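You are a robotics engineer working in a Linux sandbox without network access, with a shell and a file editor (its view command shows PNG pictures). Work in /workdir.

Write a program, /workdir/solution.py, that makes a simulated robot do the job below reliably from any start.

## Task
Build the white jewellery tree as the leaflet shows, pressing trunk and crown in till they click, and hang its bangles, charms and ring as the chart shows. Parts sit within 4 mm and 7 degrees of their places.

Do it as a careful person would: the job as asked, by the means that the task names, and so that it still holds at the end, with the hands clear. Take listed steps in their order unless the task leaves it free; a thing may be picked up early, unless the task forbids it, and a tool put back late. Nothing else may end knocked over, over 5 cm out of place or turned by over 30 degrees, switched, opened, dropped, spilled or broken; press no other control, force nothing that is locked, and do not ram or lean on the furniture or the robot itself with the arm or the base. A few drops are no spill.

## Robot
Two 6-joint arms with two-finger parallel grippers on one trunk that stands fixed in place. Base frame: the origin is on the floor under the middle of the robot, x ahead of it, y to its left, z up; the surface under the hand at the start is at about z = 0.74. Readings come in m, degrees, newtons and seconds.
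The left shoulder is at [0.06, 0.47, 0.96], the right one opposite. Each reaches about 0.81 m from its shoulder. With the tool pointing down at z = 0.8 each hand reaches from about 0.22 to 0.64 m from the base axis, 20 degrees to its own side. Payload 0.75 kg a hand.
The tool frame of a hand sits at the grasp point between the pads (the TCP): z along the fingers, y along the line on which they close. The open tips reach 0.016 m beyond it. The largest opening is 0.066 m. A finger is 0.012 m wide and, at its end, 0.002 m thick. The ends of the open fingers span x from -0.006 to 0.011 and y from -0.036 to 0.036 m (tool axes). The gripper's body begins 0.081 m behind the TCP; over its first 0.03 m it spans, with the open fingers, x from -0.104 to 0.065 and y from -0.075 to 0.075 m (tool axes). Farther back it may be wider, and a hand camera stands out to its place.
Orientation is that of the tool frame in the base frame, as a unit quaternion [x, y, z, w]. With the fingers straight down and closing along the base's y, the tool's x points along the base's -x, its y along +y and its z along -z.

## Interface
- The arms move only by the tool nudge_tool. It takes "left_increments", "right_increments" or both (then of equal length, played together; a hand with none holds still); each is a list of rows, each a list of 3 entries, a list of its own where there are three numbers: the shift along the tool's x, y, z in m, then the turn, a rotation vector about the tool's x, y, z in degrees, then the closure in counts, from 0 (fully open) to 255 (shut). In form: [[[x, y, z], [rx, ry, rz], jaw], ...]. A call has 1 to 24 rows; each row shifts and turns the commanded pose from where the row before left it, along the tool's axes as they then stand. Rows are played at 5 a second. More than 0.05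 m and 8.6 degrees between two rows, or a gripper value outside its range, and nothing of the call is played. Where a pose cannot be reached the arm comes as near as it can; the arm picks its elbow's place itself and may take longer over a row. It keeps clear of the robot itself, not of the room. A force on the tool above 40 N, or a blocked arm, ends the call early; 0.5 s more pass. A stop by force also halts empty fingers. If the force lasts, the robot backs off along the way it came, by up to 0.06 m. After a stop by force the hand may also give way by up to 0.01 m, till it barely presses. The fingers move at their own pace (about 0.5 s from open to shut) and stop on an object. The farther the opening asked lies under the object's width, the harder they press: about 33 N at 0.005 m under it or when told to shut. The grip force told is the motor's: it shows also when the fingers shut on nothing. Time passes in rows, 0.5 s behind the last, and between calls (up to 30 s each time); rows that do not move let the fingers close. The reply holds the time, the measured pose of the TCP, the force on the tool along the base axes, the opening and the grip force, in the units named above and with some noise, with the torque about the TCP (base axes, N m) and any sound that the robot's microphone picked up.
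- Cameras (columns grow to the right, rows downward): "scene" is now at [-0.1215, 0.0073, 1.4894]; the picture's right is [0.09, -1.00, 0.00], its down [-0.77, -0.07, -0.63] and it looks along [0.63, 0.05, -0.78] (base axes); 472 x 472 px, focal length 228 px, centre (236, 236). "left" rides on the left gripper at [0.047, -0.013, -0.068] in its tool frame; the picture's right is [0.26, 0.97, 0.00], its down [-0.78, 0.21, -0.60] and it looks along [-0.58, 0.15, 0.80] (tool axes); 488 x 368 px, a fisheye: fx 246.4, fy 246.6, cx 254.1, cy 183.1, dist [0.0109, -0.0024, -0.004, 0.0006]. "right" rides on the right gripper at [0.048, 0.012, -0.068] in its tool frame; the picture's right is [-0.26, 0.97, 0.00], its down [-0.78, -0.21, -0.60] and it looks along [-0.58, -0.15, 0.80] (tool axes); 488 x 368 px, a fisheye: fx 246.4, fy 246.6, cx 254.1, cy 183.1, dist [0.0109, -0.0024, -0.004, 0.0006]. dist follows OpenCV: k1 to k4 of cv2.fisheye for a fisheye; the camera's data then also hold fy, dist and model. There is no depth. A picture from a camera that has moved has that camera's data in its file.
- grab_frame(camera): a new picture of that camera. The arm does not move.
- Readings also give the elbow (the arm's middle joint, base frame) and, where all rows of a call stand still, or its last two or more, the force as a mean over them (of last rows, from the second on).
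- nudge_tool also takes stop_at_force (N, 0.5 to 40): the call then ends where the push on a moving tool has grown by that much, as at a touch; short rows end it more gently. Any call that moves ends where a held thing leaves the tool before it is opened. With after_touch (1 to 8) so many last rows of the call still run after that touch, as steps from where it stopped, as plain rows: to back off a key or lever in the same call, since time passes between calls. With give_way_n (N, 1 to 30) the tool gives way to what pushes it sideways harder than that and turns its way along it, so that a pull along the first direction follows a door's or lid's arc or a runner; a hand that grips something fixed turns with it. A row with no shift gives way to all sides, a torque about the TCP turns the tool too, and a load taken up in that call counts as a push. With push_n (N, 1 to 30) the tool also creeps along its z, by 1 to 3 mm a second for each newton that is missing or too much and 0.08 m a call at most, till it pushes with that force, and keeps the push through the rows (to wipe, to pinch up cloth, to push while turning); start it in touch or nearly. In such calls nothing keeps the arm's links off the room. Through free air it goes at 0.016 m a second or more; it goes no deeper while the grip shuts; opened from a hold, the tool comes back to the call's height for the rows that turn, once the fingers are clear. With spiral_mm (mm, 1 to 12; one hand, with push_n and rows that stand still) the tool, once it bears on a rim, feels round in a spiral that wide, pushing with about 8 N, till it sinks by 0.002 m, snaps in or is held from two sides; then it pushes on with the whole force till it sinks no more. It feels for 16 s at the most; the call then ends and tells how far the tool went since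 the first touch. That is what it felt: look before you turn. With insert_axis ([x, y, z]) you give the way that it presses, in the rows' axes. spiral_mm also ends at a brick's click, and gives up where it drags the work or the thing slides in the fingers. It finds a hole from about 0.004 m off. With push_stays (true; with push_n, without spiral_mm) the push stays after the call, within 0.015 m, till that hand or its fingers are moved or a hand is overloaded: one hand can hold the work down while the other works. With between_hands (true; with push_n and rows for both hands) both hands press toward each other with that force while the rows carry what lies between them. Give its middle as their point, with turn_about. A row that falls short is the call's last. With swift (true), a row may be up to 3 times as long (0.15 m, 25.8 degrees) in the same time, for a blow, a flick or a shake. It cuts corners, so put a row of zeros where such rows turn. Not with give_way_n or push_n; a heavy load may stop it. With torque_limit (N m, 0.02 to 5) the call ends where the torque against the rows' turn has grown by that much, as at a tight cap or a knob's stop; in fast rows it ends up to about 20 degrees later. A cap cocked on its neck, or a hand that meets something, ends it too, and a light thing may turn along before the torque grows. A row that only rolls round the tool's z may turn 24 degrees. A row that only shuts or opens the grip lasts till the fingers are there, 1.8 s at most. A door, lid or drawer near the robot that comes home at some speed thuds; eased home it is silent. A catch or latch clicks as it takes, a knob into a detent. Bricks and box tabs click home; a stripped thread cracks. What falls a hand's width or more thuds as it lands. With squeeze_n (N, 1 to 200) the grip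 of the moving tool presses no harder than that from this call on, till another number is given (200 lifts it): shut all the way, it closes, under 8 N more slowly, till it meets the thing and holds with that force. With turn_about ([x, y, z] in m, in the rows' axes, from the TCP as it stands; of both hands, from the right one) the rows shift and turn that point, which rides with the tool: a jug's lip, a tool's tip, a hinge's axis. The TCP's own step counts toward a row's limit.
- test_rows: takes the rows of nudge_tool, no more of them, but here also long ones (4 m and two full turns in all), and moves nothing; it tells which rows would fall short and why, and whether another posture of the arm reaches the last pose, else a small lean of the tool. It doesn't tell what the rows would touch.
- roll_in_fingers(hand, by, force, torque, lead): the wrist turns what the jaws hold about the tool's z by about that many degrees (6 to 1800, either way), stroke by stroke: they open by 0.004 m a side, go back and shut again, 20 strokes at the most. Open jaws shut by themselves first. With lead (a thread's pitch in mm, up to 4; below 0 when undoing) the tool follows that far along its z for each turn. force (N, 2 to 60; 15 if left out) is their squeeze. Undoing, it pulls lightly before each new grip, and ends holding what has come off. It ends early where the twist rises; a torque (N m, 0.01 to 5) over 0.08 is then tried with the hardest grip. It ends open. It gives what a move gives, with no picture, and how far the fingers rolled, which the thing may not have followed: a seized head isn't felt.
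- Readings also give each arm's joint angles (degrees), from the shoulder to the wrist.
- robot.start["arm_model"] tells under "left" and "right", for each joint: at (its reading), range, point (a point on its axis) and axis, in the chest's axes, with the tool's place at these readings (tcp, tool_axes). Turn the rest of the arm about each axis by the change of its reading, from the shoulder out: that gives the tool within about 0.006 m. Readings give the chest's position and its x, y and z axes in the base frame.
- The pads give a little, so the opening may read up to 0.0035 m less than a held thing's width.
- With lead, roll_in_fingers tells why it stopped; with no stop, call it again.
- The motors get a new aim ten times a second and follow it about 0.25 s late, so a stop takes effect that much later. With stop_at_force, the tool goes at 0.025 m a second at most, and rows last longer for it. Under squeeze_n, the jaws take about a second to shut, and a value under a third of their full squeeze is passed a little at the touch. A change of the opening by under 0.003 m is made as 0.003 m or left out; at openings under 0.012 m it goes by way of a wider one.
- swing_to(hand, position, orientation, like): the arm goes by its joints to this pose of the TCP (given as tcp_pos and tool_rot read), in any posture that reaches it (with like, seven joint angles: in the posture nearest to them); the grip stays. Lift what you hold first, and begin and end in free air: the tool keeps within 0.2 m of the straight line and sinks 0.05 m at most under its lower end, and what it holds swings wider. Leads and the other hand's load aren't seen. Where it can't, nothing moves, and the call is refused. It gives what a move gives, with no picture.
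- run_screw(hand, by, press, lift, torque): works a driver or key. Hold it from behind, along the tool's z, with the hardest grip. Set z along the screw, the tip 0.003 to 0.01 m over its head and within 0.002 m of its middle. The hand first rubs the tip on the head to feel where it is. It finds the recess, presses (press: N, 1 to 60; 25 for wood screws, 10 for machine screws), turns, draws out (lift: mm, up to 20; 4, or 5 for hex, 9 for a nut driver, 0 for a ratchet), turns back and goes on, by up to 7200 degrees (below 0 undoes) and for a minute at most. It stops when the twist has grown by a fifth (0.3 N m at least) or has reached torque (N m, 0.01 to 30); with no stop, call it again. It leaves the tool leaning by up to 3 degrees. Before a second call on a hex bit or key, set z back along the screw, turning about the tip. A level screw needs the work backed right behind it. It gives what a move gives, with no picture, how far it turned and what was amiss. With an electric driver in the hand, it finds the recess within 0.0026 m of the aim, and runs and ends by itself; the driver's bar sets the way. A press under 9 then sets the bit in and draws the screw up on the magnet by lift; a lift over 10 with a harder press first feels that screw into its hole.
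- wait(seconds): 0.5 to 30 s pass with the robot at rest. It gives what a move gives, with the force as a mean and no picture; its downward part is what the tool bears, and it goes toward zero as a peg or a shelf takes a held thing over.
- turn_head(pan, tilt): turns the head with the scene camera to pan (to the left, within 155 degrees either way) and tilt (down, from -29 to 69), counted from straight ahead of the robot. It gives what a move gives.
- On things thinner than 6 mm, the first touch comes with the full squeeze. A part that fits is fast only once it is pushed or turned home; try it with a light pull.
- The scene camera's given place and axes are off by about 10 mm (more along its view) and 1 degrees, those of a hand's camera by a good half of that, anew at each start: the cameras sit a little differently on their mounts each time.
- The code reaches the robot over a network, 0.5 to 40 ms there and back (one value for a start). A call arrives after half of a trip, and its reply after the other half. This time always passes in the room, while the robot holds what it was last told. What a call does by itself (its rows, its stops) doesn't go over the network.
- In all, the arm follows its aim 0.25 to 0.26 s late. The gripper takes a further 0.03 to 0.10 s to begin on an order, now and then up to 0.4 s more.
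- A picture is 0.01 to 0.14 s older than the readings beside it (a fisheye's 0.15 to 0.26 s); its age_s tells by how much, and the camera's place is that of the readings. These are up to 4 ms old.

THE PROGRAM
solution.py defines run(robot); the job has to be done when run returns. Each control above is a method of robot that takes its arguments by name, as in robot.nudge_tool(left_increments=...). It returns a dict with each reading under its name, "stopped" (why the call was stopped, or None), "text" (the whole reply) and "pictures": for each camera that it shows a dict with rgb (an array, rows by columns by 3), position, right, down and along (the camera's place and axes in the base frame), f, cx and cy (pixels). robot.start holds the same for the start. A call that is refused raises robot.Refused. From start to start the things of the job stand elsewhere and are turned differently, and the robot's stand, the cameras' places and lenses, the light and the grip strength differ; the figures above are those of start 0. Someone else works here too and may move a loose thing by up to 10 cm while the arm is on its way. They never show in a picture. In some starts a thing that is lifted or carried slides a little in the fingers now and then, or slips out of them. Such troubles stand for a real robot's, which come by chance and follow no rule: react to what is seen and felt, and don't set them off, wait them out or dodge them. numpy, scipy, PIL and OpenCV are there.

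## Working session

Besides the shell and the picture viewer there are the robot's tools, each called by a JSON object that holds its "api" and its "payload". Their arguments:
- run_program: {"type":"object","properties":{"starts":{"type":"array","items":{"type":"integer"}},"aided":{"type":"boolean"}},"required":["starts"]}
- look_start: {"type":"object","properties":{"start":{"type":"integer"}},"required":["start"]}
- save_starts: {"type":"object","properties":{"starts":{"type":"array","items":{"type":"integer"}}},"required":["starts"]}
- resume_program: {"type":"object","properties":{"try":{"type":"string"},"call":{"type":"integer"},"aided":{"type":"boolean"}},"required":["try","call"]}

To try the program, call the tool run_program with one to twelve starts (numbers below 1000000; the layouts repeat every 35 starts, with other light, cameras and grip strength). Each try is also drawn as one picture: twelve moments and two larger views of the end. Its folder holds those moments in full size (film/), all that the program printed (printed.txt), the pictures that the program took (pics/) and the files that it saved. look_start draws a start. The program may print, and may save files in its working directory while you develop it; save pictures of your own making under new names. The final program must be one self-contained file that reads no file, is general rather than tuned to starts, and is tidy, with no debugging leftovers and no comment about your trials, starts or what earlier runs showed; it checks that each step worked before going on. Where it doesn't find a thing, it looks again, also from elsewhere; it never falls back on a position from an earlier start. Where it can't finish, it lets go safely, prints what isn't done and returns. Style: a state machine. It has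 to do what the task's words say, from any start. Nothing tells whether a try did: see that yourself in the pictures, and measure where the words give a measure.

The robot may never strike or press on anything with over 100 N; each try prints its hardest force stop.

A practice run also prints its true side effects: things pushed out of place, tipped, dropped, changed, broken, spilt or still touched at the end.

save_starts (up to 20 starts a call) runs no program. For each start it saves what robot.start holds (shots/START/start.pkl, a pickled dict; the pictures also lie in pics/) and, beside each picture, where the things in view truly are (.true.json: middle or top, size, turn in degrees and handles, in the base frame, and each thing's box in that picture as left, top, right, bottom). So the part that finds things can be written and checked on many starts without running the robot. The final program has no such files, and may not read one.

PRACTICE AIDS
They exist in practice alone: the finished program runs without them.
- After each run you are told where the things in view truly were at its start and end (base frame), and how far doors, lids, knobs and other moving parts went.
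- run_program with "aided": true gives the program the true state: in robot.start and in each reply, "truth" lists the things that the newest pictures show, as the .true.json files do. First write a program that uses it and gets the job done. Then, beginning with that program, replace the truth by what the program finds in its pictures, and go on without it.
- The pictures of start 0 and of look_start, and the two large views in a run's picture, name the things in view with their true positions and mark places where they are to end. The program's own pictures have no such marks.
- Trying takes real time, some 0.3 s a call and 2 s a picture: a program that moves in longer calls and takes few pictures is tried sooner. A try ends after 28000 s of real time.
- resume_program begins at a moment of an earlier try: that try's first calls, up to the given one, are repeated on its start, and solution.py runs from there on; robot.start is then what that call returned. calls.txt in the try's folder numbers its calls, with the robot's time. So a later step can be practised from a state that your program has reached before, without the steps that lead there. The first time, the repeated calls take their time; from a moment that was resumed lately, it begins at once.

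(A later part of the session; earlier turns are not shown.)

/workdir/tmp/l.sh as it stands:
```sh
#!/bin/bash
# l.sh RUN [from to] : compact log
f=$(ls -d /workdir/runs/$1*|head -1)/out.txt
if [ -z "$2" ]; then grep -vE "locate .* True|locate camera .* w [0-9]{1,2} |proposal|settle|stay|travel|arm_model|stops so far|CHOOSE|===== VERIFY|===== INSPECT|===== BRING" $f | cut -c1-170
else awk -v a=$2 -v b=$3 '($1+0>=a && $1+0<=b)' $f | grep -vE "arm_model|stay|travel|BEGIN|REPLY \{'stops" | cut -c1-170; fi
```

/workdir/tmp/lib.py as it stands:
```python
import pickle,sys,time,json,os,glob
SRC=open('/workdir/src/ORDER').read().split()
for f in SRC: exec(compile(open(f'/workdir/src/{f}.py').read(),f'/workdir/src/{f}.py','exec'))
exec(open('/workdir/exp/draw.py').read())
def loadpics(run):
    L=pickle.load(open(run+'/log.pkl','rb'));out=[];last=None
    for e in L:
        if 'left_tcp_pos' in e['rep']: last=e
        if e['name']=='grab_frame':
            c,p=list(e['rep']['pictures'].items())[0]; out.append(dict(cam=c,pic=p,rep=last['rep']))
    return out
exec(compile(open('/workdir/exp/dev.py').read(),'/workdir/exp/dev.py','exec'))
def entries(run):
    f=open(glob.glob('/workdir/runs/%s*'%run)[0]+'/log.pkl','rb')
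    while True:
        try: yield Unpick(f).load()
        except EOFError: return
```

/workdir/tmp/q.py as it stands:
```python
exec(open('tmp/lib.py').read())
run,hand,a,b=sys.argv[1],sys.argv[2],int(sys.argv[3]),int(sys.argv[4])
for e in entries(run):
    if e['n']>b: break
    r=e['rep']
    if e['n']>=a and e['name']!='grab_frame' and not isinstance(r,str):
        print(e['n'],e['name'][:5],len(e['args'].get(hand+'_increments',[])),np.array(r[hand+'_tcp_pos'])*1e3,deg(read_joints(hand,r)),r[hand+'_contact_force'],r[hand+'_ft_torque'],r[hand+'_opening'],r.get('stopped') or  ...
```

```bash
cd /workdir && tmp/l.sh 023_start57 1304 1368 | grep -v "locate camera" | cut -c1-150; python3 tmp/q.py 023_start57 right 1358 1367
```

```text
1304 1883.0 locate heart charm blur 5.2 share 0.71 w 31 True  [ 0.04  1.1   0.7  -3.06  0.57  1.85] [0.24 1.87 0.21 0.26 0.82 2.99] |
1304 1883.0 place cost inf
1304 1883.0 ===== HAND_OVER heart charm wall 2538 cpu 213 mem 248
1304 1883.0 pass 10.4 [ 50.  43.  87. 107.  47.  51.] [  32.   12.  121.   72.   36. -101.]
1307 1890.2 locate heart charm blur 2.9 share 0.77 w 31 True  [ 0.13  0.79  0.14  0.4  -1.07  0.48] [0.22 1.01 0.16 0.24 0.72 2.24] |
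1309 1894.7 locate heart charm blur 1.9 share 0.66 w 40 True  [ 0.7  -1.75 -0.33 -0.34  0.61  0.85] [0.82 0.83 0.26 0.41 0.45 1.83] |
1311 1896.5 locate heart charm blur 2.2 share 0.68 w 46 True  [-0.84 -0.91  0.44  0.38  0.59 -0.08] [0.73 0.9  0.24 0.38 0.4  1.3 ] |
1313 1899.5 grip left 0.0031 0.0044 33.2 [ -3.38 -30.91   0.  ]
1316 1904.1 ===== INSPECT heart charm wall 2562 cpu 215 mem 248
1317 1904.1 locate heart charm blur 5.8 share 0.33 w 13 False STRAY from 0.00 [ -6.59  -8.1    7.     4.35 -10.43  12.32] [5.5  2.83 2.09 3.38 2.99 3.
1317 1904.1 SETBACK INSPECT the heart charm is not seen in the hand
1317 1904.1 ===== RECOVER heart charm wall 2563 cpu 215 mem 248
1318 1905.7 ===== FIND heart charm wall 2564 cpu 215 mem 248
1318 1905.7 vantage right 3.9
1322 1913.3 vantage right 3.6
1325 1921.0 vantage right 5.4
1327 1926.1 locate heart charm blur 4.6 share 0.70 w 145 True  [-0.03 -0.81 -0.31  0.23 -0.09 -0.7 ] [0.13 0.19 0.16 0.33 0.43 0.69] |
1327 1926.1 ===== INSPECT heart charm wall 2584 cpu 216 mem 248
1328 1926.1 locate heart charm blur 5.6 share 0.70 w 11 True STRAY from 0.00 [-21.83 -10.54 -22.37   2.82  -2.4   11.65] [4.31 3.02 3.16 5.   3.14 2.1
1328 1926.1 place cost 1.0
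1328 1926.1 ===== BRING heart charm wall 2586 cpu 216 mem 248
1333 1939.6 vantage right 5.5
1335 1946.5 ===== HANG heart charm wall 2603 cpu 217 mem 248
1337 1946.5 locate heart charm blur 1.1 share 0.60 w 41 True STRAY from 0.12 [  5.7    6.86  10.55   2.68   6.08 -11.78] [1.54 0.75 1.03 1.06 0.76 2.0
1337 1946.5 at [-23.75 -50.01  38.88]
1339 1949.5 settle left [-1.18  0.58  3.61 -0.23 -0.42 -0.07] step [-0.09  0.    0.  ] got [-0.13  0.13  0.02] lead [-0.11 -0.58  0.14 -0.21 -0.56 -0.
1340 1950.5 settle left [-0.36  0.56  2.32 -0.03 -0.02  0.18] step [-0.1  0.   0. ] got [-0.27  0.01  0.08] lead [ 0.02 -0.6   0.06  0.1  -0.47 -0.36]
1342 1950.5 locate heart charm blur 0.8 share 0.59 w 37 True  [-1.46  2.13  1.25 -0.89 -0.39  0.67] [1.12 0.47 0.63 0.74 0.59 1.67] | 0.60/169
1342 1950.5 at [-23.88 -37.9   32.44]
1345 1952.5 locate heart charm blur 0.9 share 0.63 w 39 True  [ 2.5  -0.34 -1.43 -3.38 -0.37 -3.13] [1.03 0.46 0.68 0.85 0.66 1.57] | 0.57/160
1345 1952.5 at [-10.34 -22.64  27.62]
1347 1955.2 settle left [-0.7  -0.43  3.6  -0.28 -0.48 -0.05] step [ 0.    0.   -0.31] got [-0.16  0.42 -0.24] lead [-0.01 -0.59 -0.9   0.16 -0.17 -0.
1348 1956.1 settle left [-0.94 -0.16  4.56 -0.29 -0.12  0.06] step [ 0.17  0.   -0.42] got [ 0.04  0.   -0.35] lead [ 0.26 -0.59 -1.01  0.31 -0.63 -0.
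1349 1957.1 settle left [-1.08  0.35  2.16 -0.12 -0.02  0.05] step [0.01 0.   0.  ] got [ 0.11  0.02 -0.18] lead [ 0.15 -0.61 -0.83 -0.2  -0.38  0.19]
1351 1957.1 locate heart charm blur 0.8 share 0.61 w 36 True  [ 1.9  -0.39  0.13  0.23 -1.88 -1.65] [1.01 0.46 0.71 0.92 0.73 1.61] | 0.61/151
1351 1957.1 at [ -4.73 -13.09  14.97]
1353 1959.6 settle left [ 0.5   1.91  4.   -0.51 -0.32  0.09] step [-0.1   0.   -0.25] got [-0.07  0.09 -0.04] lead [-0.18 -0.41 -1.02 -0.16 -0.77  0.
1354 1960.5 settle left [-0.28  0.57  3.86 -0.33 -0.27 -0.03] step [-0.02  0.   -0.29] got [-0.1   0.17 -0.45] lead [-0.09 -0.57 -0.91  0.09 -0.65 -0.
1356 1960.5 locate heart charm blur 0.8 share 0.58 w 36 True  [ 2.   -0.09  0.59 -0.08  0.98 -2.61] [0.96 0.48 0.77 1.01 0.79 1.63] | 0.59/149
1356 1960.5 at [ 4.9  -2.03  7.05]
1358 1962.9 settle left [ 0.55  2.37  2.94 -0.25 -0.37  0.02] step [-0.35  0.    0.  ] got [-0.2   0.12  0.08] lead [-0.3  -0.5   0.04 -0.47 -0.63  0.
1359 1963.8 settle left [ 0.44  1.25  3.04 -0.17 -0.15  0.12] step [-0.08 -0.26  0.  ] got [-0.14 -0.12  0.34] lead [-0.1  -2.65 -0.3  -0.03 -0.4  -0.
1360 1964.7 settle left [ 0.14 -0.01  3.92 -0.25 -0.23  0.15] step [-0.02 -0.45  0.  ] got [-0.04 -0.41  0.27] lead [-0.08 -2.9  -0.57  0.03 -0.47 -0.
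1361 1965.7 settle left [-0.1   0.    3.06 -0.42 -0.45  0.22] step [-0.03 -0.29  0.  ] got [-0.01 -0.15  0.03] lead [-0.17 -2.99 -0.61 -0.13 -0.46 -0.
1362 1966.6 settle left [-0.36  0.14  2.5  -0.47 -0.55  0.24] step [-0.03 -0.17  0.  ] got [-0.03 -0.04 -0.03] lead [-0.15 -2.98 -0.57 -0.25 -0.51  0.
1362 1966.6 ===== RELEASE heart charm wall 2658 cpu 219 mem 248
1364 1968.7 REPLY {'heard': 'thud'}
1365 1969.4 SETBACK RELEASE something has fallen
1365 1969.4 ===== RECOVER heart charm wall 2669 cpu 219 mem 248
1367 1972.8 vantage left 2.9
1358 nudge 0 [ 538.4 -112.5 1089.2] [ 17.56  45.51  45.2   79.99  87.52 160.  ] [2.1, 0.2, -0.1] [0.0, -0.02, 0.04] 0.066 
1359 nudge 0 [ 538.4 -112.5 1089.2] [ 17.56  45.51  45.2   79.99  87.52 160.  ] [1.6, 0.0, 0.6] [-0.05, -0.02, 0.05] 0.066 
1360 nudge 0 [ 538.4 -112.5 1089.3] [ 17.56  45.5   45.2   79.99  87.52 160.  ] [1.9, 0.9, -0.4] [-0.01, 0.03, 0.04] 0.066 
1361 nudge 0 [ 538.3 -112.5 1089.3] [ 17.56  45.5   45.21  79.99  87.53 160.  ] [1.4, -0.2, 0.1] [0.01, -0.03, 0.02] 0.066 
1362 nudge 0 [ 538.3 -112.4 1089.4] [ 17.57  45.5   45.2   80.    87.52 160.01] [2.4, 0.3, -0.3] [0.0, -0.01, 0.02] 0.066 
1363 nudge 0 [ 538.3 -112.4 1089.4] [ 17.57  45.5   45.2   80.    87.52 160.01] [1.8, 1.2, 0.4] [0.01, -0.02, 0.04] 0.066 
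1364 nudge 0 [ 538.3 -112.4 1089.5] [ 17.57  45.49  45.2   80.    87.52 160.01] [1.3, 0.2, 0.7] [0.02, 0.0, 0.05] 0.066 
1365 swing 0 [ 538.3 -112.4 1089.5] [ 17.57  45.49  45.2   80.    87.52 160.01] [0.8, 0.3, 0.4] [-0.03, -0.03, 0.01] 0.066 
1366 nudge 0 [ 538.1 -112.3 1089.5] [ 17.59  45.49  45.2   80.    87.52 160.01] [1.2, -0.6, -0.2] [0.02, 0.01, 0.02] 0.066 
1367 nudge 0 [ 538.1 -112.3 1089.6] [ 17.59  45.48  45.2   80.    87.52 160.01] [1.9, 0.8, -0.5] [0.01, 0.01, -0.02] 0.066 
```

```bash
cd /workdir && cat > tmp/m.py <<'E'
import sys,glob,cv2,numpy as np
# m.py RUN scale pattern... : mosaic of overlay pictures
d=glob.glob('runs/%s*'%sys.argv[1])[0];s=float(sys.argv[2]);ims=[]
for a in sys.argv[3:]:
    fs=sorted(glob.glob(d+'/v%04d_*'%int(a)));fs=[f for f in fs if 'camera' not in f] or fs
    im=cv2.imread(fs[0])
    for k in range(0,im.shape[1]-100,976): ims.append(cv2.resize(im[:,k:k+976],(int(976*s),int(736*s)),interpolation=cv2.INTER_AREA))
h,w=ims[0].shape[:2];c=min(len(ims),1960//w);M=np.zeros((h*-(-len(ims)//c),w*c,3),'u1')
for k,i in enumerate(ims): M[k//c*h:k//c*h+h,k%c*w:k%c*w+w]=i
cv2.imwrite('tmp/a.png',M)
E
python3 tmp/m.py 023_start57 0.6 1317 1328 1337 1356
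```

```text
(no output)
```

View /workdir/tmp/a.png

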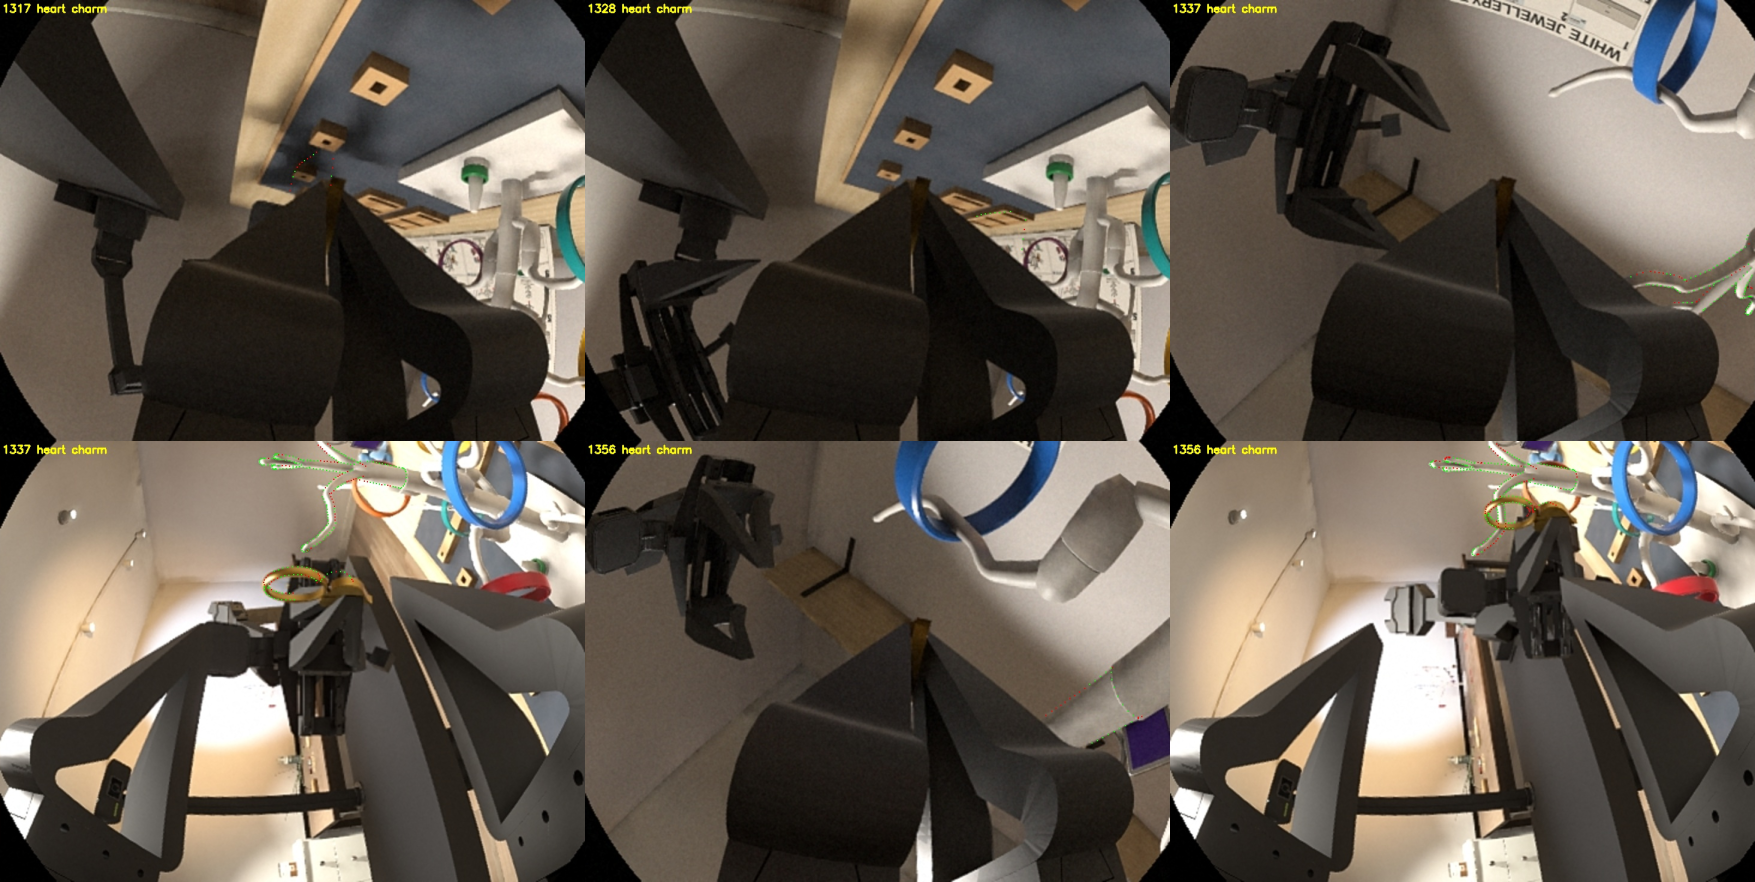

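```bash
cd /workdir; tmp/l.sh 023_start49 1540 1590 | grep -v -E "locate camera|settle" | cut -c1-150; python3 tmp/q.py 023_start49 left 1570 1582 | cut -c1-150; python3 tmp/m.py 023_start49 0.5 1561 1568 1572 1579
```

```text
1540 2443.6 vantage right 3.0
1543 2450.1 vantage right 5.7
1545 2452.7 vantage right 2.2
1548 2459.3 vantage right 4.0
1550 2464.7 views 18 [array([1.  , 1.01, 0.99]), array([0.94, 1.01, 1.05])]
1550 2464.7 REBASE [463.04  -0.27 740.    -0.     0.     0.  ]
1550 2464.7 REBASE [55.48 -0.06 32.69  0.03 -0.01 -0.06]
1550 2464.7 locate heart charm blur 0.9 share 0.32 w 107 False  [-0.75  0.58  0.3  -0.97  0.55  0.1 ] [0.38 0.46 0.13 0.59 0.69 1.76] |
1550 2464.7 locate heart charm blur 2.0 share 0.28 w 118 False  [-0.49 -7.27  0.36  6.43  0.79 -0.97] [0.51 0.55 0.14 0.59 0.73 2.3 ] |
1550 2464.7 proposal heart charm [ -64.91 -300.21   57.83] [-0.    1.   -0.01] 0.00
1550 2464.7 locate heart charm blur 1.9 share 0.43 w 77 True  [-1.95  0.12  0.83  1.05  0.43 -0.42] [0.84 0.55 0.41 0.89 1.01 2.03] |
1550 2464.7 proposal heart charm [ -67.78 -300.83   31.56] [ 0.01  1.   -0.07] 0.43
1550 2464.7 locate heart charm blur 2.1 share 0.21 w 137 False  [ 0.76 -0.12  0.4   2.15 -1.02 -0.79] [0.63 0.52 0.21 0.55 0.84 2.32] |
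1550 2464.7 proposal heart charm [ -48.48 -300.71   53.4 ] [ 0.02 -1.    0.03] 0.00
1550 2464.7 locate heart charm blur 2.0 share 0.22 w 128 False  [-1.98 -2.29 -1.73 -4.2   6.22  0.11] [0.66 0.56 0.23 0.59 0.86 2.2 ] |
1550 2464.7 proposal heart charm [ -73.24 -301.5    50.35] [ 0.03 -1.   -0.05] 0.00
1550 2464.7 locate heart charm blur 2.1 share 0.40 w 67 True  [-0.68  3.03 -1.41 -1.29  1.76 -2.25] [0.75 0.53 0.43 0.91 1.08 1.91] |
1550 2464.7 proposal heart charm [ -53.91 -300.34   26.33] [-0.02 -1.    0.01] 0.40
1550 2464.7 FOUND heart charm True 0.43 [ -67.78 -300.83   31.56] [ 0.01  1.   -0.07]
1550 2464.7 ===== FIND heart charm wall 3017 cpu 350 mem 294
1550 2464.7 vantage right 3.6
1552 2473.9 vantage right 3.3
1554 2478.2 vantage right 4.7
1556 2481.7 locate heart charm blur 4.5 share 0.50 w 86 True  [  3.87   0.39   3.19  15.3   -6.28 -10.74] [0.33 0.17 0.19 0.43 0.57 0.74] |
1556 2481.7 ===== PICK heart charm wall 3029 cpu 351 mem 294
1556 2481.7 plan right (4.1, 0) home
1559 2489.5 locate heart charm blur 1.8 share 0.52 w 27 True  [-0.23 -0.02 -0.22 -1.15 -0.44 -0.22] [0.67 0.84 0.28 0.57 0.67 1.09] |
1562 2492.4 locate heart charm blur 2.2 share 0.44 w 31 True  [ 0.67 -0.32  0.24  0.57  1.29  0.39] [0.64 1.1  0.27 0.55 0.57 1.19] |
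1568 2499.1 grip right 0.0015 0.0044 33.0 [ -3.03 -31.75   0.  ]
1568 2499.1 ===== DRAW heart charm wall 3043 cpu 352 mem 294
1570 2502.1 rose [-2.24 -1.   39.29] [2.7, 1.5, 0.2]
1570 2502.1 ===== INSPECT heart charm wall 3051 cpu 352 mem 294
1571 2502.1 locate heart charm blur 4.9 share 0.57 w 24 True STRAY from 0.00 [-30.26   0.25 -44.62  -8.12   3.81  28.17] [3.41 3.73 0.51 1.1  0.98 2.4
1571 2502.1 place cost 1.0
1571 2502.1 ===== BRING heart charm wall 3051 cpu 352 mem 294
1576 2520.9 vantage left 3.9
1577 2524.9 ===== HANG heart charm wall 3078 cpu 354 mem 294
1579 2524.9 locate heart charm blur 1.3 share 0.10 w 69 False  [-1.61  1.84  0.75  2.83 -4.76  5.32] [0.77 0.57 0.53 0.87 1.02 1.47] | 0.62/190
1579 2524.9 SETBACK HANG the heart charm is not seen in the hand
1579 2524.9 ===== RECOVER heart charm wall 3080 cpu 354 mem 294
1581 2528.4 ===== FIND heart charm wall 3084 cpu 354 mem 294
1581 2528.4 vantage left 5.1
1583 2532.7 vantage left 6.9
1587 2540.2 vantage left 6.4
1570 nudge 0 [172.3  34.8 959.8] [ 83.9    5.42 109.02 151.22 -42.91 -20.18] [0.0, -0.6, 0.5] [0.01, 0.0, 0.02] 0.066 
1572 nudge 8 [ 351.    26.9 1127.6] [ 60.66  -1.54 105.34 113.9  -11.54 -16.31] [0.7, -0.6, -2.5] [0.07, 0.09, 0.2] 0.066 
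1573 swing 0 [ 404.7   76.3 1201. ] [ 44.92  -5.7  102.77  86.21  10.19 -11.59] [-1.2, -0.9, -2.9] [-0.03, -0.02, 0.19] 0.066 
1574 nudge 21 [ 384.2  504.2 1159.6] [ -5.93 -20.4   95.25  -0.12  79.96   0.09] [0.0, 0.5, -1.2] [-0.02, -0.06, -0.06] 0.066 
1575 nudge 0 [ 384.1  504.  1159.6] [ -5.91 -20.41  95.25  -0.11  79.97   0.09] [0.4, 0.7, -0.2] [-0.05, -0.08, -0.06] 0.066 
1576 nudge 0 [ 384.1  503.9 1159.6] [ -5.88 -20.41  95.26  -0.17  79.97   0.1 ] [-0.1, 0.3, -0.6] [-0.07, -0.02, -0.01] 0.066 
1577 nudge 17 [ 464.    96.6 1108. ] [23.67 21.75 76.32 72.18 70.98 18.51] [5.2, -1.6, 1.8] [0.1, 0.05, -0.22] 0.066 
1580 nudge 0 [ 463.9   96.5 1107.9] [23.69 21.72 76.41 72.21 70.9  18.54] [3.9, -1.5, 1.1] [0.08, 0.03, -0.19] 0.066 
1581 nudge 0 [ 463.8   96.4 1107.8] [23.7  21.73 76.42 72.21 70.9  18.53] [4.5, -1.6, 1.8] [0.07, 0.0, -0.18] 0.066 
1582 nudge 18 [ 439.2   62.3 1051.5] [ 39.    32.51  48.09  23.11  85.98 101.72] [8.8, -6.8, 5.3] [0.17, 0.08, -0.06] 0.066 Traceback (most recent call last):
  File "/workdir/tmp/m.py", line 6, in <module>
    im=cv2.imread(fs[0])
                  ~~^^^
IndexError: list index out of range
```

```bash
cd /workdir && tmp/l.sh 023_start49 1360 1520 | grep -v -E "locate camera|settle|vantage|proposal" | cut -c1-130 | grep -v "False  \[" | head -90
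```

```text
1361 2128.3 locate square charm blur 1.8 share 0.55 w 37 True  [-0.44  0.15 -0.27 -0.06 -1.38 -0.24] [0.43 0.92 0.18 0.43 0.55 1.5
1363 2130.2 locate square charm blur 2.2 share 0.55 w 49 True  [ 0.49  0.11  0.12 -0.61  0.22 -0.02] [0.37 1.02 0.18 0.33 0.44 1.7
1365 2133.2 grip right 0.0039 0.0044 33.4 [15.63  5.85  0.  ]
1365 2133.2 ===== DRAW square charm wall 2669 cpu 328 mem 268
1367 2136.2 rose [ 2.5   0.68 38.83] [-5.4, -1.7, -0.8]
1367 2136.2 ===== INSPECT square charm wall 2674 cpu 328 mem 268
1368 2136.2 locate square charm blur 5.3 share 0.64 w 40 True  [ 4.75 -0.69  0.32  0.99  0.93 -1.46] [0.44 1.69 0.33 0.26 0.82 1.6
1368 2136.2 place cost inf
1368 2136.2 ===== HAND_OVER square charm wall 2675 cpu 328 mem 268
1368 2136.2 pass 11.4 [ 32.  20. 113.  52.  60.  60.] [ 70.  39.  76. -10.  25.  12.]
1370 2141.1 locate square charm blur 2.9 share 0.68 w 46 True STRAY from 0.54 [-2.5   7.7  -2.02 -1.95  0.08 -2.23] [0.63 2.37 0.3
1372 2145.7 locate square charm blur 2.0 share 0.62 w 37 True  [-0.67 -2.22  1.09 -0.17 -0.4   0.26] [0.95 0.66 0.25 0.37 0.51 1.5
1374 2147.5 locate square charm blur 2.1 share 0.70 w 56 True STRAY from 0.56 [-7.9  -4.07  0.82  1.19 -0.52  6.07] [1.8  0.92 0.2
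1378 2152.8 grip left 0.0 0.0044 25.7 [-16.62   1.61   0.  ]
1378 2152.8 SETBACK HAND_OVER the fingers have missed the square charm
1378 2152.8 ===== RECOVER square charm wall 2695 cpu 329 mem 268
1382 2158.6 ===== INSPECT square charm wall 2701 cpu 329 mem 268
1383 2158.6 locate square charm blur 5.4 share 0.68 w 35 True STRAY from 0.51 [  0.2  -21.75   6.55  -9.73   4.33  32.27] [ 3.8   
1383 2158.6 place cost inf
1383 2158.6 ===== HAND_OVER square charm wall 2702 cpu 330 mem 268
1383 2158.6 pass 13.0 [ 32.  27. 121. 105.  68.  20.] [ 59.  23. 111. -45. -21.  31.]
1390 2169.8 locate square charm blur 2.9 share 0.62 w 37 True  [ 1.69 -2.42 -3.26  9.67 -7.84  3.69] [0.81 0.64 0.22 0.65 0.56 1.5
1394 2177.0 locate square charm blur 1.8 share 0.70 w 47 True STRAY from 0.42 [ 3.83  6.12 -4.09  1.53  2.91 -1.91] [2.88 0.43 0.3
1396 2179.1 locate square charm blur 2.2 share 0.61 w 64 True  [ 0.3  -0.82  0.99  1.   -2.98  2.93] [1.57 0.32 0.34 0.32 0.32 2.2
1399 2183.0 grip left 0.0033 0.0044 33.2 [-17.05   0.86   0.  ]
1402 2187.5 ===== INSPECT square charm wall 2735 cpu 330 mem 268
1403 2187.5 locate square charm blur 5.2 share 0.71 w 32 True STRAY from 0.41 [-6.59  2.32  0.13  1.18  5.8  66.89] [2.08 4.52 0.1
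1403 2187.5 place cost inf
1403 2187.5 ===== HAND_OVER square charm wall 2736 cpu 331 mem 268
1403 2187.5 pass 19.3 [  37.   24.  123.  -71.  -64. -127.] [  52.   39.  115.  148.   75. -142.]
1406 2194.2 locate square charm blur 2.5 share 0.58 w 33 True  [ 0.56 -0.08 -0.35 -0.57  0.41  1.81] [0.49 0.93 0.1  0.3  0.52 2.4
1408 2199.7 locate square charm blur 1.9 share 0.61 w 29 True STRAY from 0.44 [ 2.18 -0.97 -1.74  4.67 -4.21 11.69] [0.58 4.63 0.3
1411 2202.8 locate square charm blur 2.6 share 0.67 w 22 True STRAY from 0.46 [ 2.1  17.12 -1.22 -3.64 -5.79 -8.06] [2.13 2.65 0.7
1413 2206.4 grip right 0.0036 0.0044 32.7 [  0.  -33.5   0. ]
1416 2211.0 ===== INSPECT square charm wall 2761 cpu 332 mem 268
1417 2211.0 locate square charm blur 5.4 share 0.58 w 39 True  [ 3.77  0.72  3.81  5.97  3.   -4.62] [0.86 1.92 0.11 0.34 0.66 2.8
1417 2211.0 place cost inf
1417 2211.0 ===== HAND_OVER square charm wall 2762 cpu 332 mem 268
1417 2211.0 pass 10.9 [ 49.  34.  85.  55.  57. 118.] [  39.   32.  128.  -59.  -74. -130.]
1420 2219.8 locate square charm blur 3.0 share 0.68 w 36 True STRAY from 0.55 [-3.52 -0.82  4.66  0.28  4.15 12.71] [0.55 3.01 0.1
1422 2222.1 locate square charm blur 2.4 share 0.58 w 27 True STRAY from 0.38 [  4.98 -26.23  -1.13 -13.62  -1.18  -0.76] [3.69 1.
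1422 2222.1 SETBACK HAND_OVER the square charm is not where it was
1422 2222.1 ===== RECOVER square charm wall 2777 cpu 333 mem 268
1425 2225.5 ===== INSPECT square charm wall 2780 cpu 333 mem 268
1426 2225.5 locate square charm blur 7.3 share 0.57 w 45 True STRAY from 0.36 [-0.24 -1.08  0.36 17.19  0.99 -0.54] [0.39 1.8  0.1
1426 2225.5 place cost inf
1426 2225.5 ===== HAND_OVER square charm wall 2781 cpu 333 mem 268
1426 2225.5 pass 13.2 [55. 34. 88. 61. 32. 77.] [ 44.  12. 135. -51. -40.  25.]
1431 2237.3 locate square charm blur 4.0 share 0.59 w 38 True  [ 0.39  0.27 -2.48 -3.46 -4.13  1.77] [0.26 0.93 0.1  0.18 0.57 0.8
1435 2244.2 locate square charm blur 1.8 share 0.59 w 20 True  [ 0.24 -0.93  0.72 -0.21 -0.84 -0.19] [0.95 0.67 0.34 0.79 0.86 1.3
1437 2246.2 locate square charm blur 2.2 share 0.67 w 30 True STRAY from 0.54 [-0.88  2.57  3.62 -0.27 -2.37  0.12] [3.66 2.21 0.2
1439 2249.2 grip left 0.0036 0.0044 32.9 [16.61  4.45  0.  ]
1442 2253.8 ===== INSPECT square charm wall 2813 cpu 334 mem 268
1443 2253.8 locate square charm blur 4.9 share 0.55 w 21 True  [ 0.04 -1.14 -1.9   1.63 -1.58  1.2 ] [1.45 0.99 0.14 0.57 0.58 4.6
1443 2253.8 place cost 1.4
1443 2253.8 ===== BRING square charm wall 2814 cpu 335 mem 268
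1450 2271.6 ===== HANG square charm wall 2832 cpu 336 mem 268
1452 2271.6 locate square charm blur 0.9 share 0.54 w 51 True STRAY from 0.34 [ 2.29 -5.7  -0.23 -0.62  1.37 -7.14] [0.42 0.5  0.1
1452 2271.6 at [20.29 36.46 25.75]
1457 2276.3 locate square charm blur 0.8 share 0.49 w 52 True  [ 0.16 -0.38  0.06 -1.23  0.51 -0.51] [0.38 0.4  0.18 0.9  0.67 1.1
1457 2276.3 at [22.8  36.19 30.41]
1460 2278.2 locate square charm blur 0.9 share 0.57 w 55 True  [-0.15  0.43 -0.14 -0.74 -0.12 -0.75] [0.33 0.36 0.16 0.75 0.65 0.7
1460 2278.2 at [14.15 22.47 27.86]
1463 2280.2 locate square charm blur 0.9 share 0.55 w 53 True  [ 0.18 -0.29  0.11 -0.25 -0.19  2.8 ] [0.3  0.31 0.16 0.76 0.67 1. 
1463 2280.2 at [ 6.28 10.21 13.94]
1466 2282.3 locate square charm blur 0.9 share 0.53 w 53 True  [ 0.11  0.14  0.02  0.01  0.38 -1.04] [0.28 0.32 0.15 0.7  0.65 1.6
1466 2282.3 at [-0.01 -0.4   7.45]
1468 2284.9 ===== RELEASE square charm wall 2856 cpu 339 mem 268
1472 2290.3 ===== VERIFY square charm wall 2868 cpu 339 mem 268
1474 2290.3 locate square charm blur 6.6 share 0.63 w 106 True  [ -6.63   1.92   0.02   1.69  -1.6  -32.99] [0.45 0.29 0.31 0.33 0
1474 2290.3 VERIFY square charm True True [-5.69  3.39  1.92] [ -6.63   1.92   0.02   1.69  -1.6  -32.99]
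1474 2290.3 ===== CHOOSE square charm wall 2870 cpu 339 mem 268
1474 2290.3 ===== FIND heart charm wall 2870 cpu 339 mem 268
1502 2358.7 locate heart charm blur 2.4 share 0.45 w 148 True  [-0.85 -6.22  0.75  1.17  1.6  -0.02] [0.18 0.22 0.11 0.44 0.51 1.3
1502 2358.7 locate heart charm blur 2.3 share 0.37 w 55 True  [ 2.58  0.72  1.77  0.33  2.49 -0.31] [1.13 0.52 0.62 1.11 1.27 2.3 
1502 2358.7 locate heart charm blur 2.4 share 0.35 w 43 True  [ 0.17  1.77 -2.27 -4.44 -6.   -1.8 ] [0.9  0.53 0.7  1.32 1.24 1.91
1502 2358.7 FOUND heart charm False 0.45 [ -62.6  -299.97   45.38] [ 0.01 -1.   -0.  ]
1502 2358.7 FOUND heart charm False 0.37 [ -65.65 -300.05   26.49] [ 0.18  0.96 -0.22]
1502 2358.7 FOUND heart charm False 0.35 [ -56.9  -304.13   25.51] [-0.02 -0.95  0.31]
1502 2358.7 ===== SURVEY heart charm wall 2933 cpu 342 mem 268
```

```bash
cd /workdir && python3 tmp/m.py 023_start49 0.66 1368 1370 1374 1383 1403 1411; cat src/vision.py
```

```text
# ---------------------------------------------------------------- pictures

HUES = {GOLD: (41, 9, 0.5), RED: (353, 9, 0.55), ORANGE: (18, 7, 0.62), YELLOW: (46, 9, 0.58),
        GREEN: (130, 22, 0.35), TEAL: (176, 14, 0.4), BLUE: (214, 12, 0.52), PURPLE: (316, 22, 0.3)}


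def likeness(rgb, material):
    """How much white-balanced colours look like a material (0 to 1)."""
    if material == ANY:
        return np.ones(rgb.shape[:-1], np.float32)
    r, g, b = np.moveaxis(rgb + 6, -1, 0)
    value = (r + g + b) / 3 - 6
    if material == LIGHT:
        return ramp(value, 85, 120)
    if material in HUES:
        hue, spread, least = HUES[material]
        hsv = cv2.cvtColor(np.float32(rgb + 2).reshape(-1, 1, 3), cv2.COLOR_RGB2HSV).reshape(rgb.shape)
        return (ramp(np.abs((hsv[..., 0] - hue + 180) % 360 - 180), 1.6 * spread, 0.8 * spread)
                * ramp(hsv[..., 1], least - 0.1, least + 0.05) * ramp(hsv[..., 2], 15, 35))
    warmth, plain = np.log(r / b), ramp(np.abs(np.log(g * g / (r * b))), 0.3, 0.15)
    if material == WOOD:
        return plain * ramp(warmth, 0.12, 0.3)
    if material == SILVER:
        return plain * ramp(warmth, 0.5, 0.3) * ramp(warmth, -0.25, -0.1)
    return plain * ramp(warmth, 0.30, 0.17) * ramp(warmth, -0.2, -0.08) * ramp(value, 35, 60)


def sample_image(image, uv):
    shape = uv.shape[:-1]
    flat = uv.reshape(-1, 2).astype(np.float32)
    width = 512
    padded = np.zeros((len(flat) // width + 1) * width * 2, np.float32).reshape(-1, 2)
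    padded[:len(flat)] = flat
    got = cv2.remap(image, padded.reshape(-1, width, 2), None, cv2.INTER_LINEAR,
                    borderMode=cv2.BORDER_REPLICATE)
    return got.reshape((-1,) + image.shape[2:])[:len(flat)].reshape(shape + image.shape[2:])


class View:
    """One picture, its lens and the frame of its camera."""

    def __init__(self, picture, node=None, balance=(1, 1, 1)):
        self.raw = np.asarray(picture["rgb"], np.uint8)
        self.focal = np.array([picture["f"], picture.get("fy", picture["f"])], float)
        self.centre = np.array([picture["cx"], picture["cy"]], float) - 0.5
        self.dist = np.array(picture["dist"], float) if picture.get("model") == "fisheye" else None
        self.told = pose(picture["position"], frame(picture["along"], picture["right"]))
        self.node = node or Node(self.told)
        self.size = np.array(self.raw.shape[1::-1])
        self.clear = np.zeros(self.raw.shape[:2], np.uint8)
        self.clear[2:-2, 2:-2] = 1
        if self.dist is not None:
            v, u = np.indices(self.clear.shape)
            self.clear[np.hypot(u - self.centre[0], v - self.centre[1]) > 1.02 * self.focal[0]] = 0
        self.depth = 9 * np.float32(self.clear)
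        self.set_balance(balance)

    def set_balance(self, balance):
        self.balance = balance
        self.rgb = cv2.GaussianBlur(np.float32(self.raw), (0, 0), 0.6) * np.float32(balance)
        self._oriented = {}

    @property
    def eye(self):
        return self.node.T[:3, 3]

    def cover(self, corners):
        """Note that the convex hull of some points of the robot blocks the view."""
        local = apply(inv(self.node.T), corners)
        a, b = np.triu_indices(len(local), 1)
        s = np.linspace(0, 1, 9)[:, None, None]
        local = (local[a] + s * (local[b] - local[a])).reshape(-1, 3)
        local = local[local[:, 2] > 0.1 * norm(local, axis=1)]
        if len(local) > 2:
            rim = unit(local[cv2.convexHull(np.float32(local[:, :2] / local[:, 2:]), returnPoints=False)[:, 0]])
            rim = np.swapaxes(rim + s * (np.roll(rim, -1, 0) - rim), 0, 1).reshape(-1, 3)
            mask, polygon = np.zeros_like(self.clear), [np.int32(np.rint(self.pixels(rim)))]
            cv2.polylines(cv2.fillPoly(mask, polygon, 1), polygon, True, 1, 5)
            self.depth[mask > 0] = np.minimum(self.depth[mask > 0], np.median(norm(local, axis=1)) - 0.03)

    def pixels(self, local):
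        """Picture places of points given in the camera's frame."""
        if self.dist is None:
            return local[..., :2] / np.maximum(local[..., 2:], 1e-3) * self.focal + self.centre
        r = np.hypot(local[..., 0], local[..., 1]) + 1e-12
        a = np.arctan2(r, local[..., 2])
        s, k = np.minimum(a * a, 1.7), self.dist
        bent = a * (1 + s * (k[0] + s * (k[1] + s * (k[2] + s * k[3]))))
        return local[..., :2] * (bent / r)[..., None] * self.focal + self.centre

    def project(self, points):
        return self.pixels(apply(inv(self.node.T), points))

    def cells(self, uv):
        """Row and column indices of picture places, held within the picture."""
        at = np.clip(np.rint(uv), 0, self.size - 1).astype(np.intp)
        return at[..., 1], at[..., 0]

    def shows(self, uv, distance):
        """Whether the view is free of the robot at these places, as far as a distance."""
        return self.depth[self.cells(uv)] > distance

    def sees(self, points, farthest):
        distance = norm(points - self.eye, axis=-1)
        return self.shows(self.project(points), distance) & (distance < farthest)

    def oriented(self, blur):
        """Nearness to an edge (0 to 255), for each of eight directions of its normal."""
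        if blur not in self._oriented:
            level = np.log(self.rgb + 25)
            gx, gy = cv2.Sobel(level, -1, 1, 0) / 8, cv2.Sobel(level, -1, 0, 1) / 8
            maps = []
            for turn in np.arange(8) * np.pi / 8:
                c, s = np.float32(np.cos(turn)), np.float32(np.sin(turn))
                across, along = gx * c + gy * s, gy * c - gx * s
                e = np.maximum(np.sqrt(dot(across, across)) - 1.5 * np.sqrt(dot(along, along)) - 0.01, 0)
                e = e / (e + 0.08) * (self.depth > 0.1)
                if blur > 1:
                    e = cv2.dilate(e, np.ones((3, 3), np.uint8), iterations=int(blur) // 2)
                maps.append(cv2.GaussianBlur(e, (0, 0), 0.6 * blur))
            self._oriented[blur] = np.uint8(255 * np.array(maps) + 0.5)
        return self._oriented[blur]


class Outline:
    """The samples of one body's outline that one view should show."""

    def __init__(self, view, body, occluders):
        self.view, self.body = view, body
        camera = view.node.T
        relative = inv(camera) @ body.T
        rows, R = body.shape.samples, relative[:3, :3].T
        centre, tangent, radius = apply(relative, rows[:, 0:3]), rows[:, 3:6] @ R, rows[:, 12]
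        aside = cross(tangent, centre)
        reach = norm(aside, axis=1) + 1e-9
        aside /= reach[:, None]
        sine = np.clip(np.abs(radius) / reach, 0, 0.9)
        point = (centre + aside * (radius * np.sqrt(1 - sine ** 2))[:, None]
                 + cross(tangent, aside) * (np.abs(radius) * sine)[:, None])
        out = rows[:, 6:9] @ R + aside * np.sign(radius)[:, None]
        uv, distance = view.pixels(point), norm(point, axis=1)
        facing = dot(rows[:, 9:12] @ R, point) / distance
        keep = (view.shows(uv, distance) & (point[:, 2] > 0.005) & (sine < 0.8)
                & np.where(rows[:, 15], facing * dot(out, point) < 0, facing <= -0.1 * norm(rows[:, 9:12], axis=1)))
        if keep.any():
            keep[keep] = ~hidden(camera[:3, 3], apply(camera, point[keep]), occluders)
        rows, point, tangent, out = rows[keep], point[keep], tangent[keep], out[keep]
        self.index, self.uv, self.distance = np.flatnonzero(keep), uv[keep], distance[keep]
        self.points = apply(camera, point)
        slope = (view.pixels(point[:, None] + 1e-6 * np.eye(3)) - self.uv[:, None]) / 1e-6
        run = np.einsum("ni,nij->nj", tangent, slope)
        self.normal = unit(run[:, ::-1] * [1, -1])
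        self.normal *= np.where(np.einsum("ni,nij,nj->n", out, slope, self.normal) < 0, -1, 1)[:, None]
        self.gradient = np.einsum("nij,nj->ni", slope, self.normal) @ camera[:3, :3].T
        self.weight = np.minimum(norm(run, axis=1) * rows[:, 13] / 5, 1)
        self.material = rows[:, 14].astype(int)

    def find_edges(self, reach, most=4):
        """Offsets (px) and merits of the likeliest edges along each sample's normal."""
        view, steps = self.view, np.arange(-reach - 1.5, reach + 1.6, 0.5)
        line = self.uv[:, None] + steps[:, None] * self.normal[:, None]
        beside = (self.normal[:, ::-1] * [1, -1])[:, None]
        colour = sample_image(view.rgb, np.array([line - beside, line, line + beside])).mean(0)
        change = norm(colour[:, 2:] - colour[:, :-2], axis=2)
        before, here, after = change[:, :-2], change[:, 1:-1], change[:, 2:]
        contrast = np.maximum(here - 1.5, 0) / (colour[:, 2:-2].mean(2) + 25)
        inside, fitting = colour[:, np.maximum(np.arange(len(steps) - 4) - 1, 0)], np.zeros_like(here)
        for material in np.unique(self.material):
            fitting[self.material == material] = likeness(inside[self.material == material], material)
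        peak = (here >= before) & (here > after) & view.shows(line[:, 2:-2], self.distance[:, None])
        merit = peak * contrast ** 2 / (contrast ** 2 + 0.07 ** 2) * (0.15 + 0.85 * fitting)
        place = steps[2:-2] + 0.25 * (before - after) / np.minimum(before - 2 * here + after, -1e-6)
        best = np.argsort(-merit, axis=1)[:, :most]
        self.merit = np.take_along_axis(merit, best, 1)
        self.offset = np.clip(np.take_along_axis(place, best, 1), -reach - 2, reach + 2)
        return self

    def slopes(self, node):
        """How the samples move along their normals as the node moves in its own axes."""
        sign = (node in self.body.lineage()) - (node in self.view.node.lineage())
        if not sign:
            return np.zeros((len(self.uv), 6))
        T = node.T
        return sign * np.hstack([self.gradient @ T[:3, :3],
                                 cross(self.points - T[:3, 3], self.gradient) @ T[:3, :3]])

    def support(self, within=1.0):
        """For each sample, how well an edge bears it out (0 to 1)."""
        return (self.merit * np.exp(-0.5 * (self.offset / within) ** 2)).max(1)


def assign(offset, merit, moved, spread):
    """Soft choice among each sample's edges: the offset aimed at and the trust in it."""
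    share = merit * np.exp(-0.5 * ((offset - moved[:, None]) / spread) ** 2)
    total = share.sum(1)
    return (share * offset).sum(1) / (total + 1e-9), total / (total + 0.15)


def fit(pairs, free, occluders, reaches, start=None, noise=0.7):
    """Move the free nodes till the outlines of (view, body) pairs lie on edges.

    Each node's pose and covariance at the call are its prior; the first may start a
    step away from there. Gives the outlines at the end and the nodes' joint covariance.
    """
    priors = [inv(node.local if node.expected is None else inv(node.parent.T) @ node.expected) for node in free]
    if start is not None:
        free[0].local = free[0].local @ untwist(start)
    stiffness = np.zeros((6 * len(free),) * 2)
    for k, node in enumerate(free):
        stiffness[6 * k:6 * k + 6, 6 * k:6 * k + 6] = np.linalg.inv(node.cov)
    outlines, normal = [], stiffness
    for reach in reaches:
        outlines = [o.find_edges(reach) for o in (Outline(v, b, occluders) for v, b in pairs) if len(o.uv)]
        if not outlines:
            break
        J = np.vstack([np.hstack([o.slopes(node) for node in free]) for o in outlines])
        offset, merit = np.vstack([o.offset for o in outlines]), np.vstack([o.merit for o in outlines])
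        weight = np.concatenate([o.weight for o in outlines])
        pull = stiffness @ np.concatenate([twist(p @ node.local) for p, node in zip(priors, free)])
        step = np.zeros(6 * len(free))
        for spread in np.geomspace(reach / 2, max(0.5, reach / 6), 8):
            aim, trust = assign(offset, merit, J @ step, spread)
            w = weight * trust / max(noise, 0.7 * spread) ** 2
            normal = (J.T * w) @ J + stiffness
            step = np.linalg.solve(normal, J.T @ (w * aim) - pull)
        for k, node in enumerate(free):
            node.local = node.local @ untwist(step[6 * k:])
        for o, moved in zip(outlines, np.split(J @ step, np.cumsum([len(o.uv) for o in outlines]))):
            o.offset -= moved[:, None]
            o.uv = o.uv + moved[:, None] * o.normal
    return outlines, np.linalg.inv(normal)


def agreement(outlines, body=None, view=None):
    """The share of the outlines that edges bear out, and their weight."""
    chosen = [o for o in outlines if body in (None, o.body) and view in (None, o.view)]
    total = sum(o.weight.sum() for o in chosen)
    return sum((o.weight * o.support()).sum() for o in chosen) / (total + 1e-6), total


def direction_bins(normal):
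    return np.rint(np.arctan2(normal[..., 1], normal[..., 0]) * 8 / np.pi).astype(np.intp) % 8


def search(outlines, node, steps, blur):
    """Edge scores of the outlines for each of many small steps of one node."""
    score = np.zeros(len(steps))
    for o in outlines:
        sign = (node in o.body.lineage()) - (node in o.view.node.lineage())
        if not sign or not len(o.uv):
            continue
        every = max(1, len(o.uv) // 150)
        local = apply(inv(node.T), o.points[::every])
        moved = local + sign * (steps[:, None, :3] + cross(steps[:, None, 3:], local[None]))
        cells = o.view.cells(o.view.pixels(apply(inv(o.view.node.T) @ node.T, moved)))
        score += every * o.view.oriented(blur)[(direction_bins(o.normal[::every]),) + cells] @ o.weight[::every]
    return score
```

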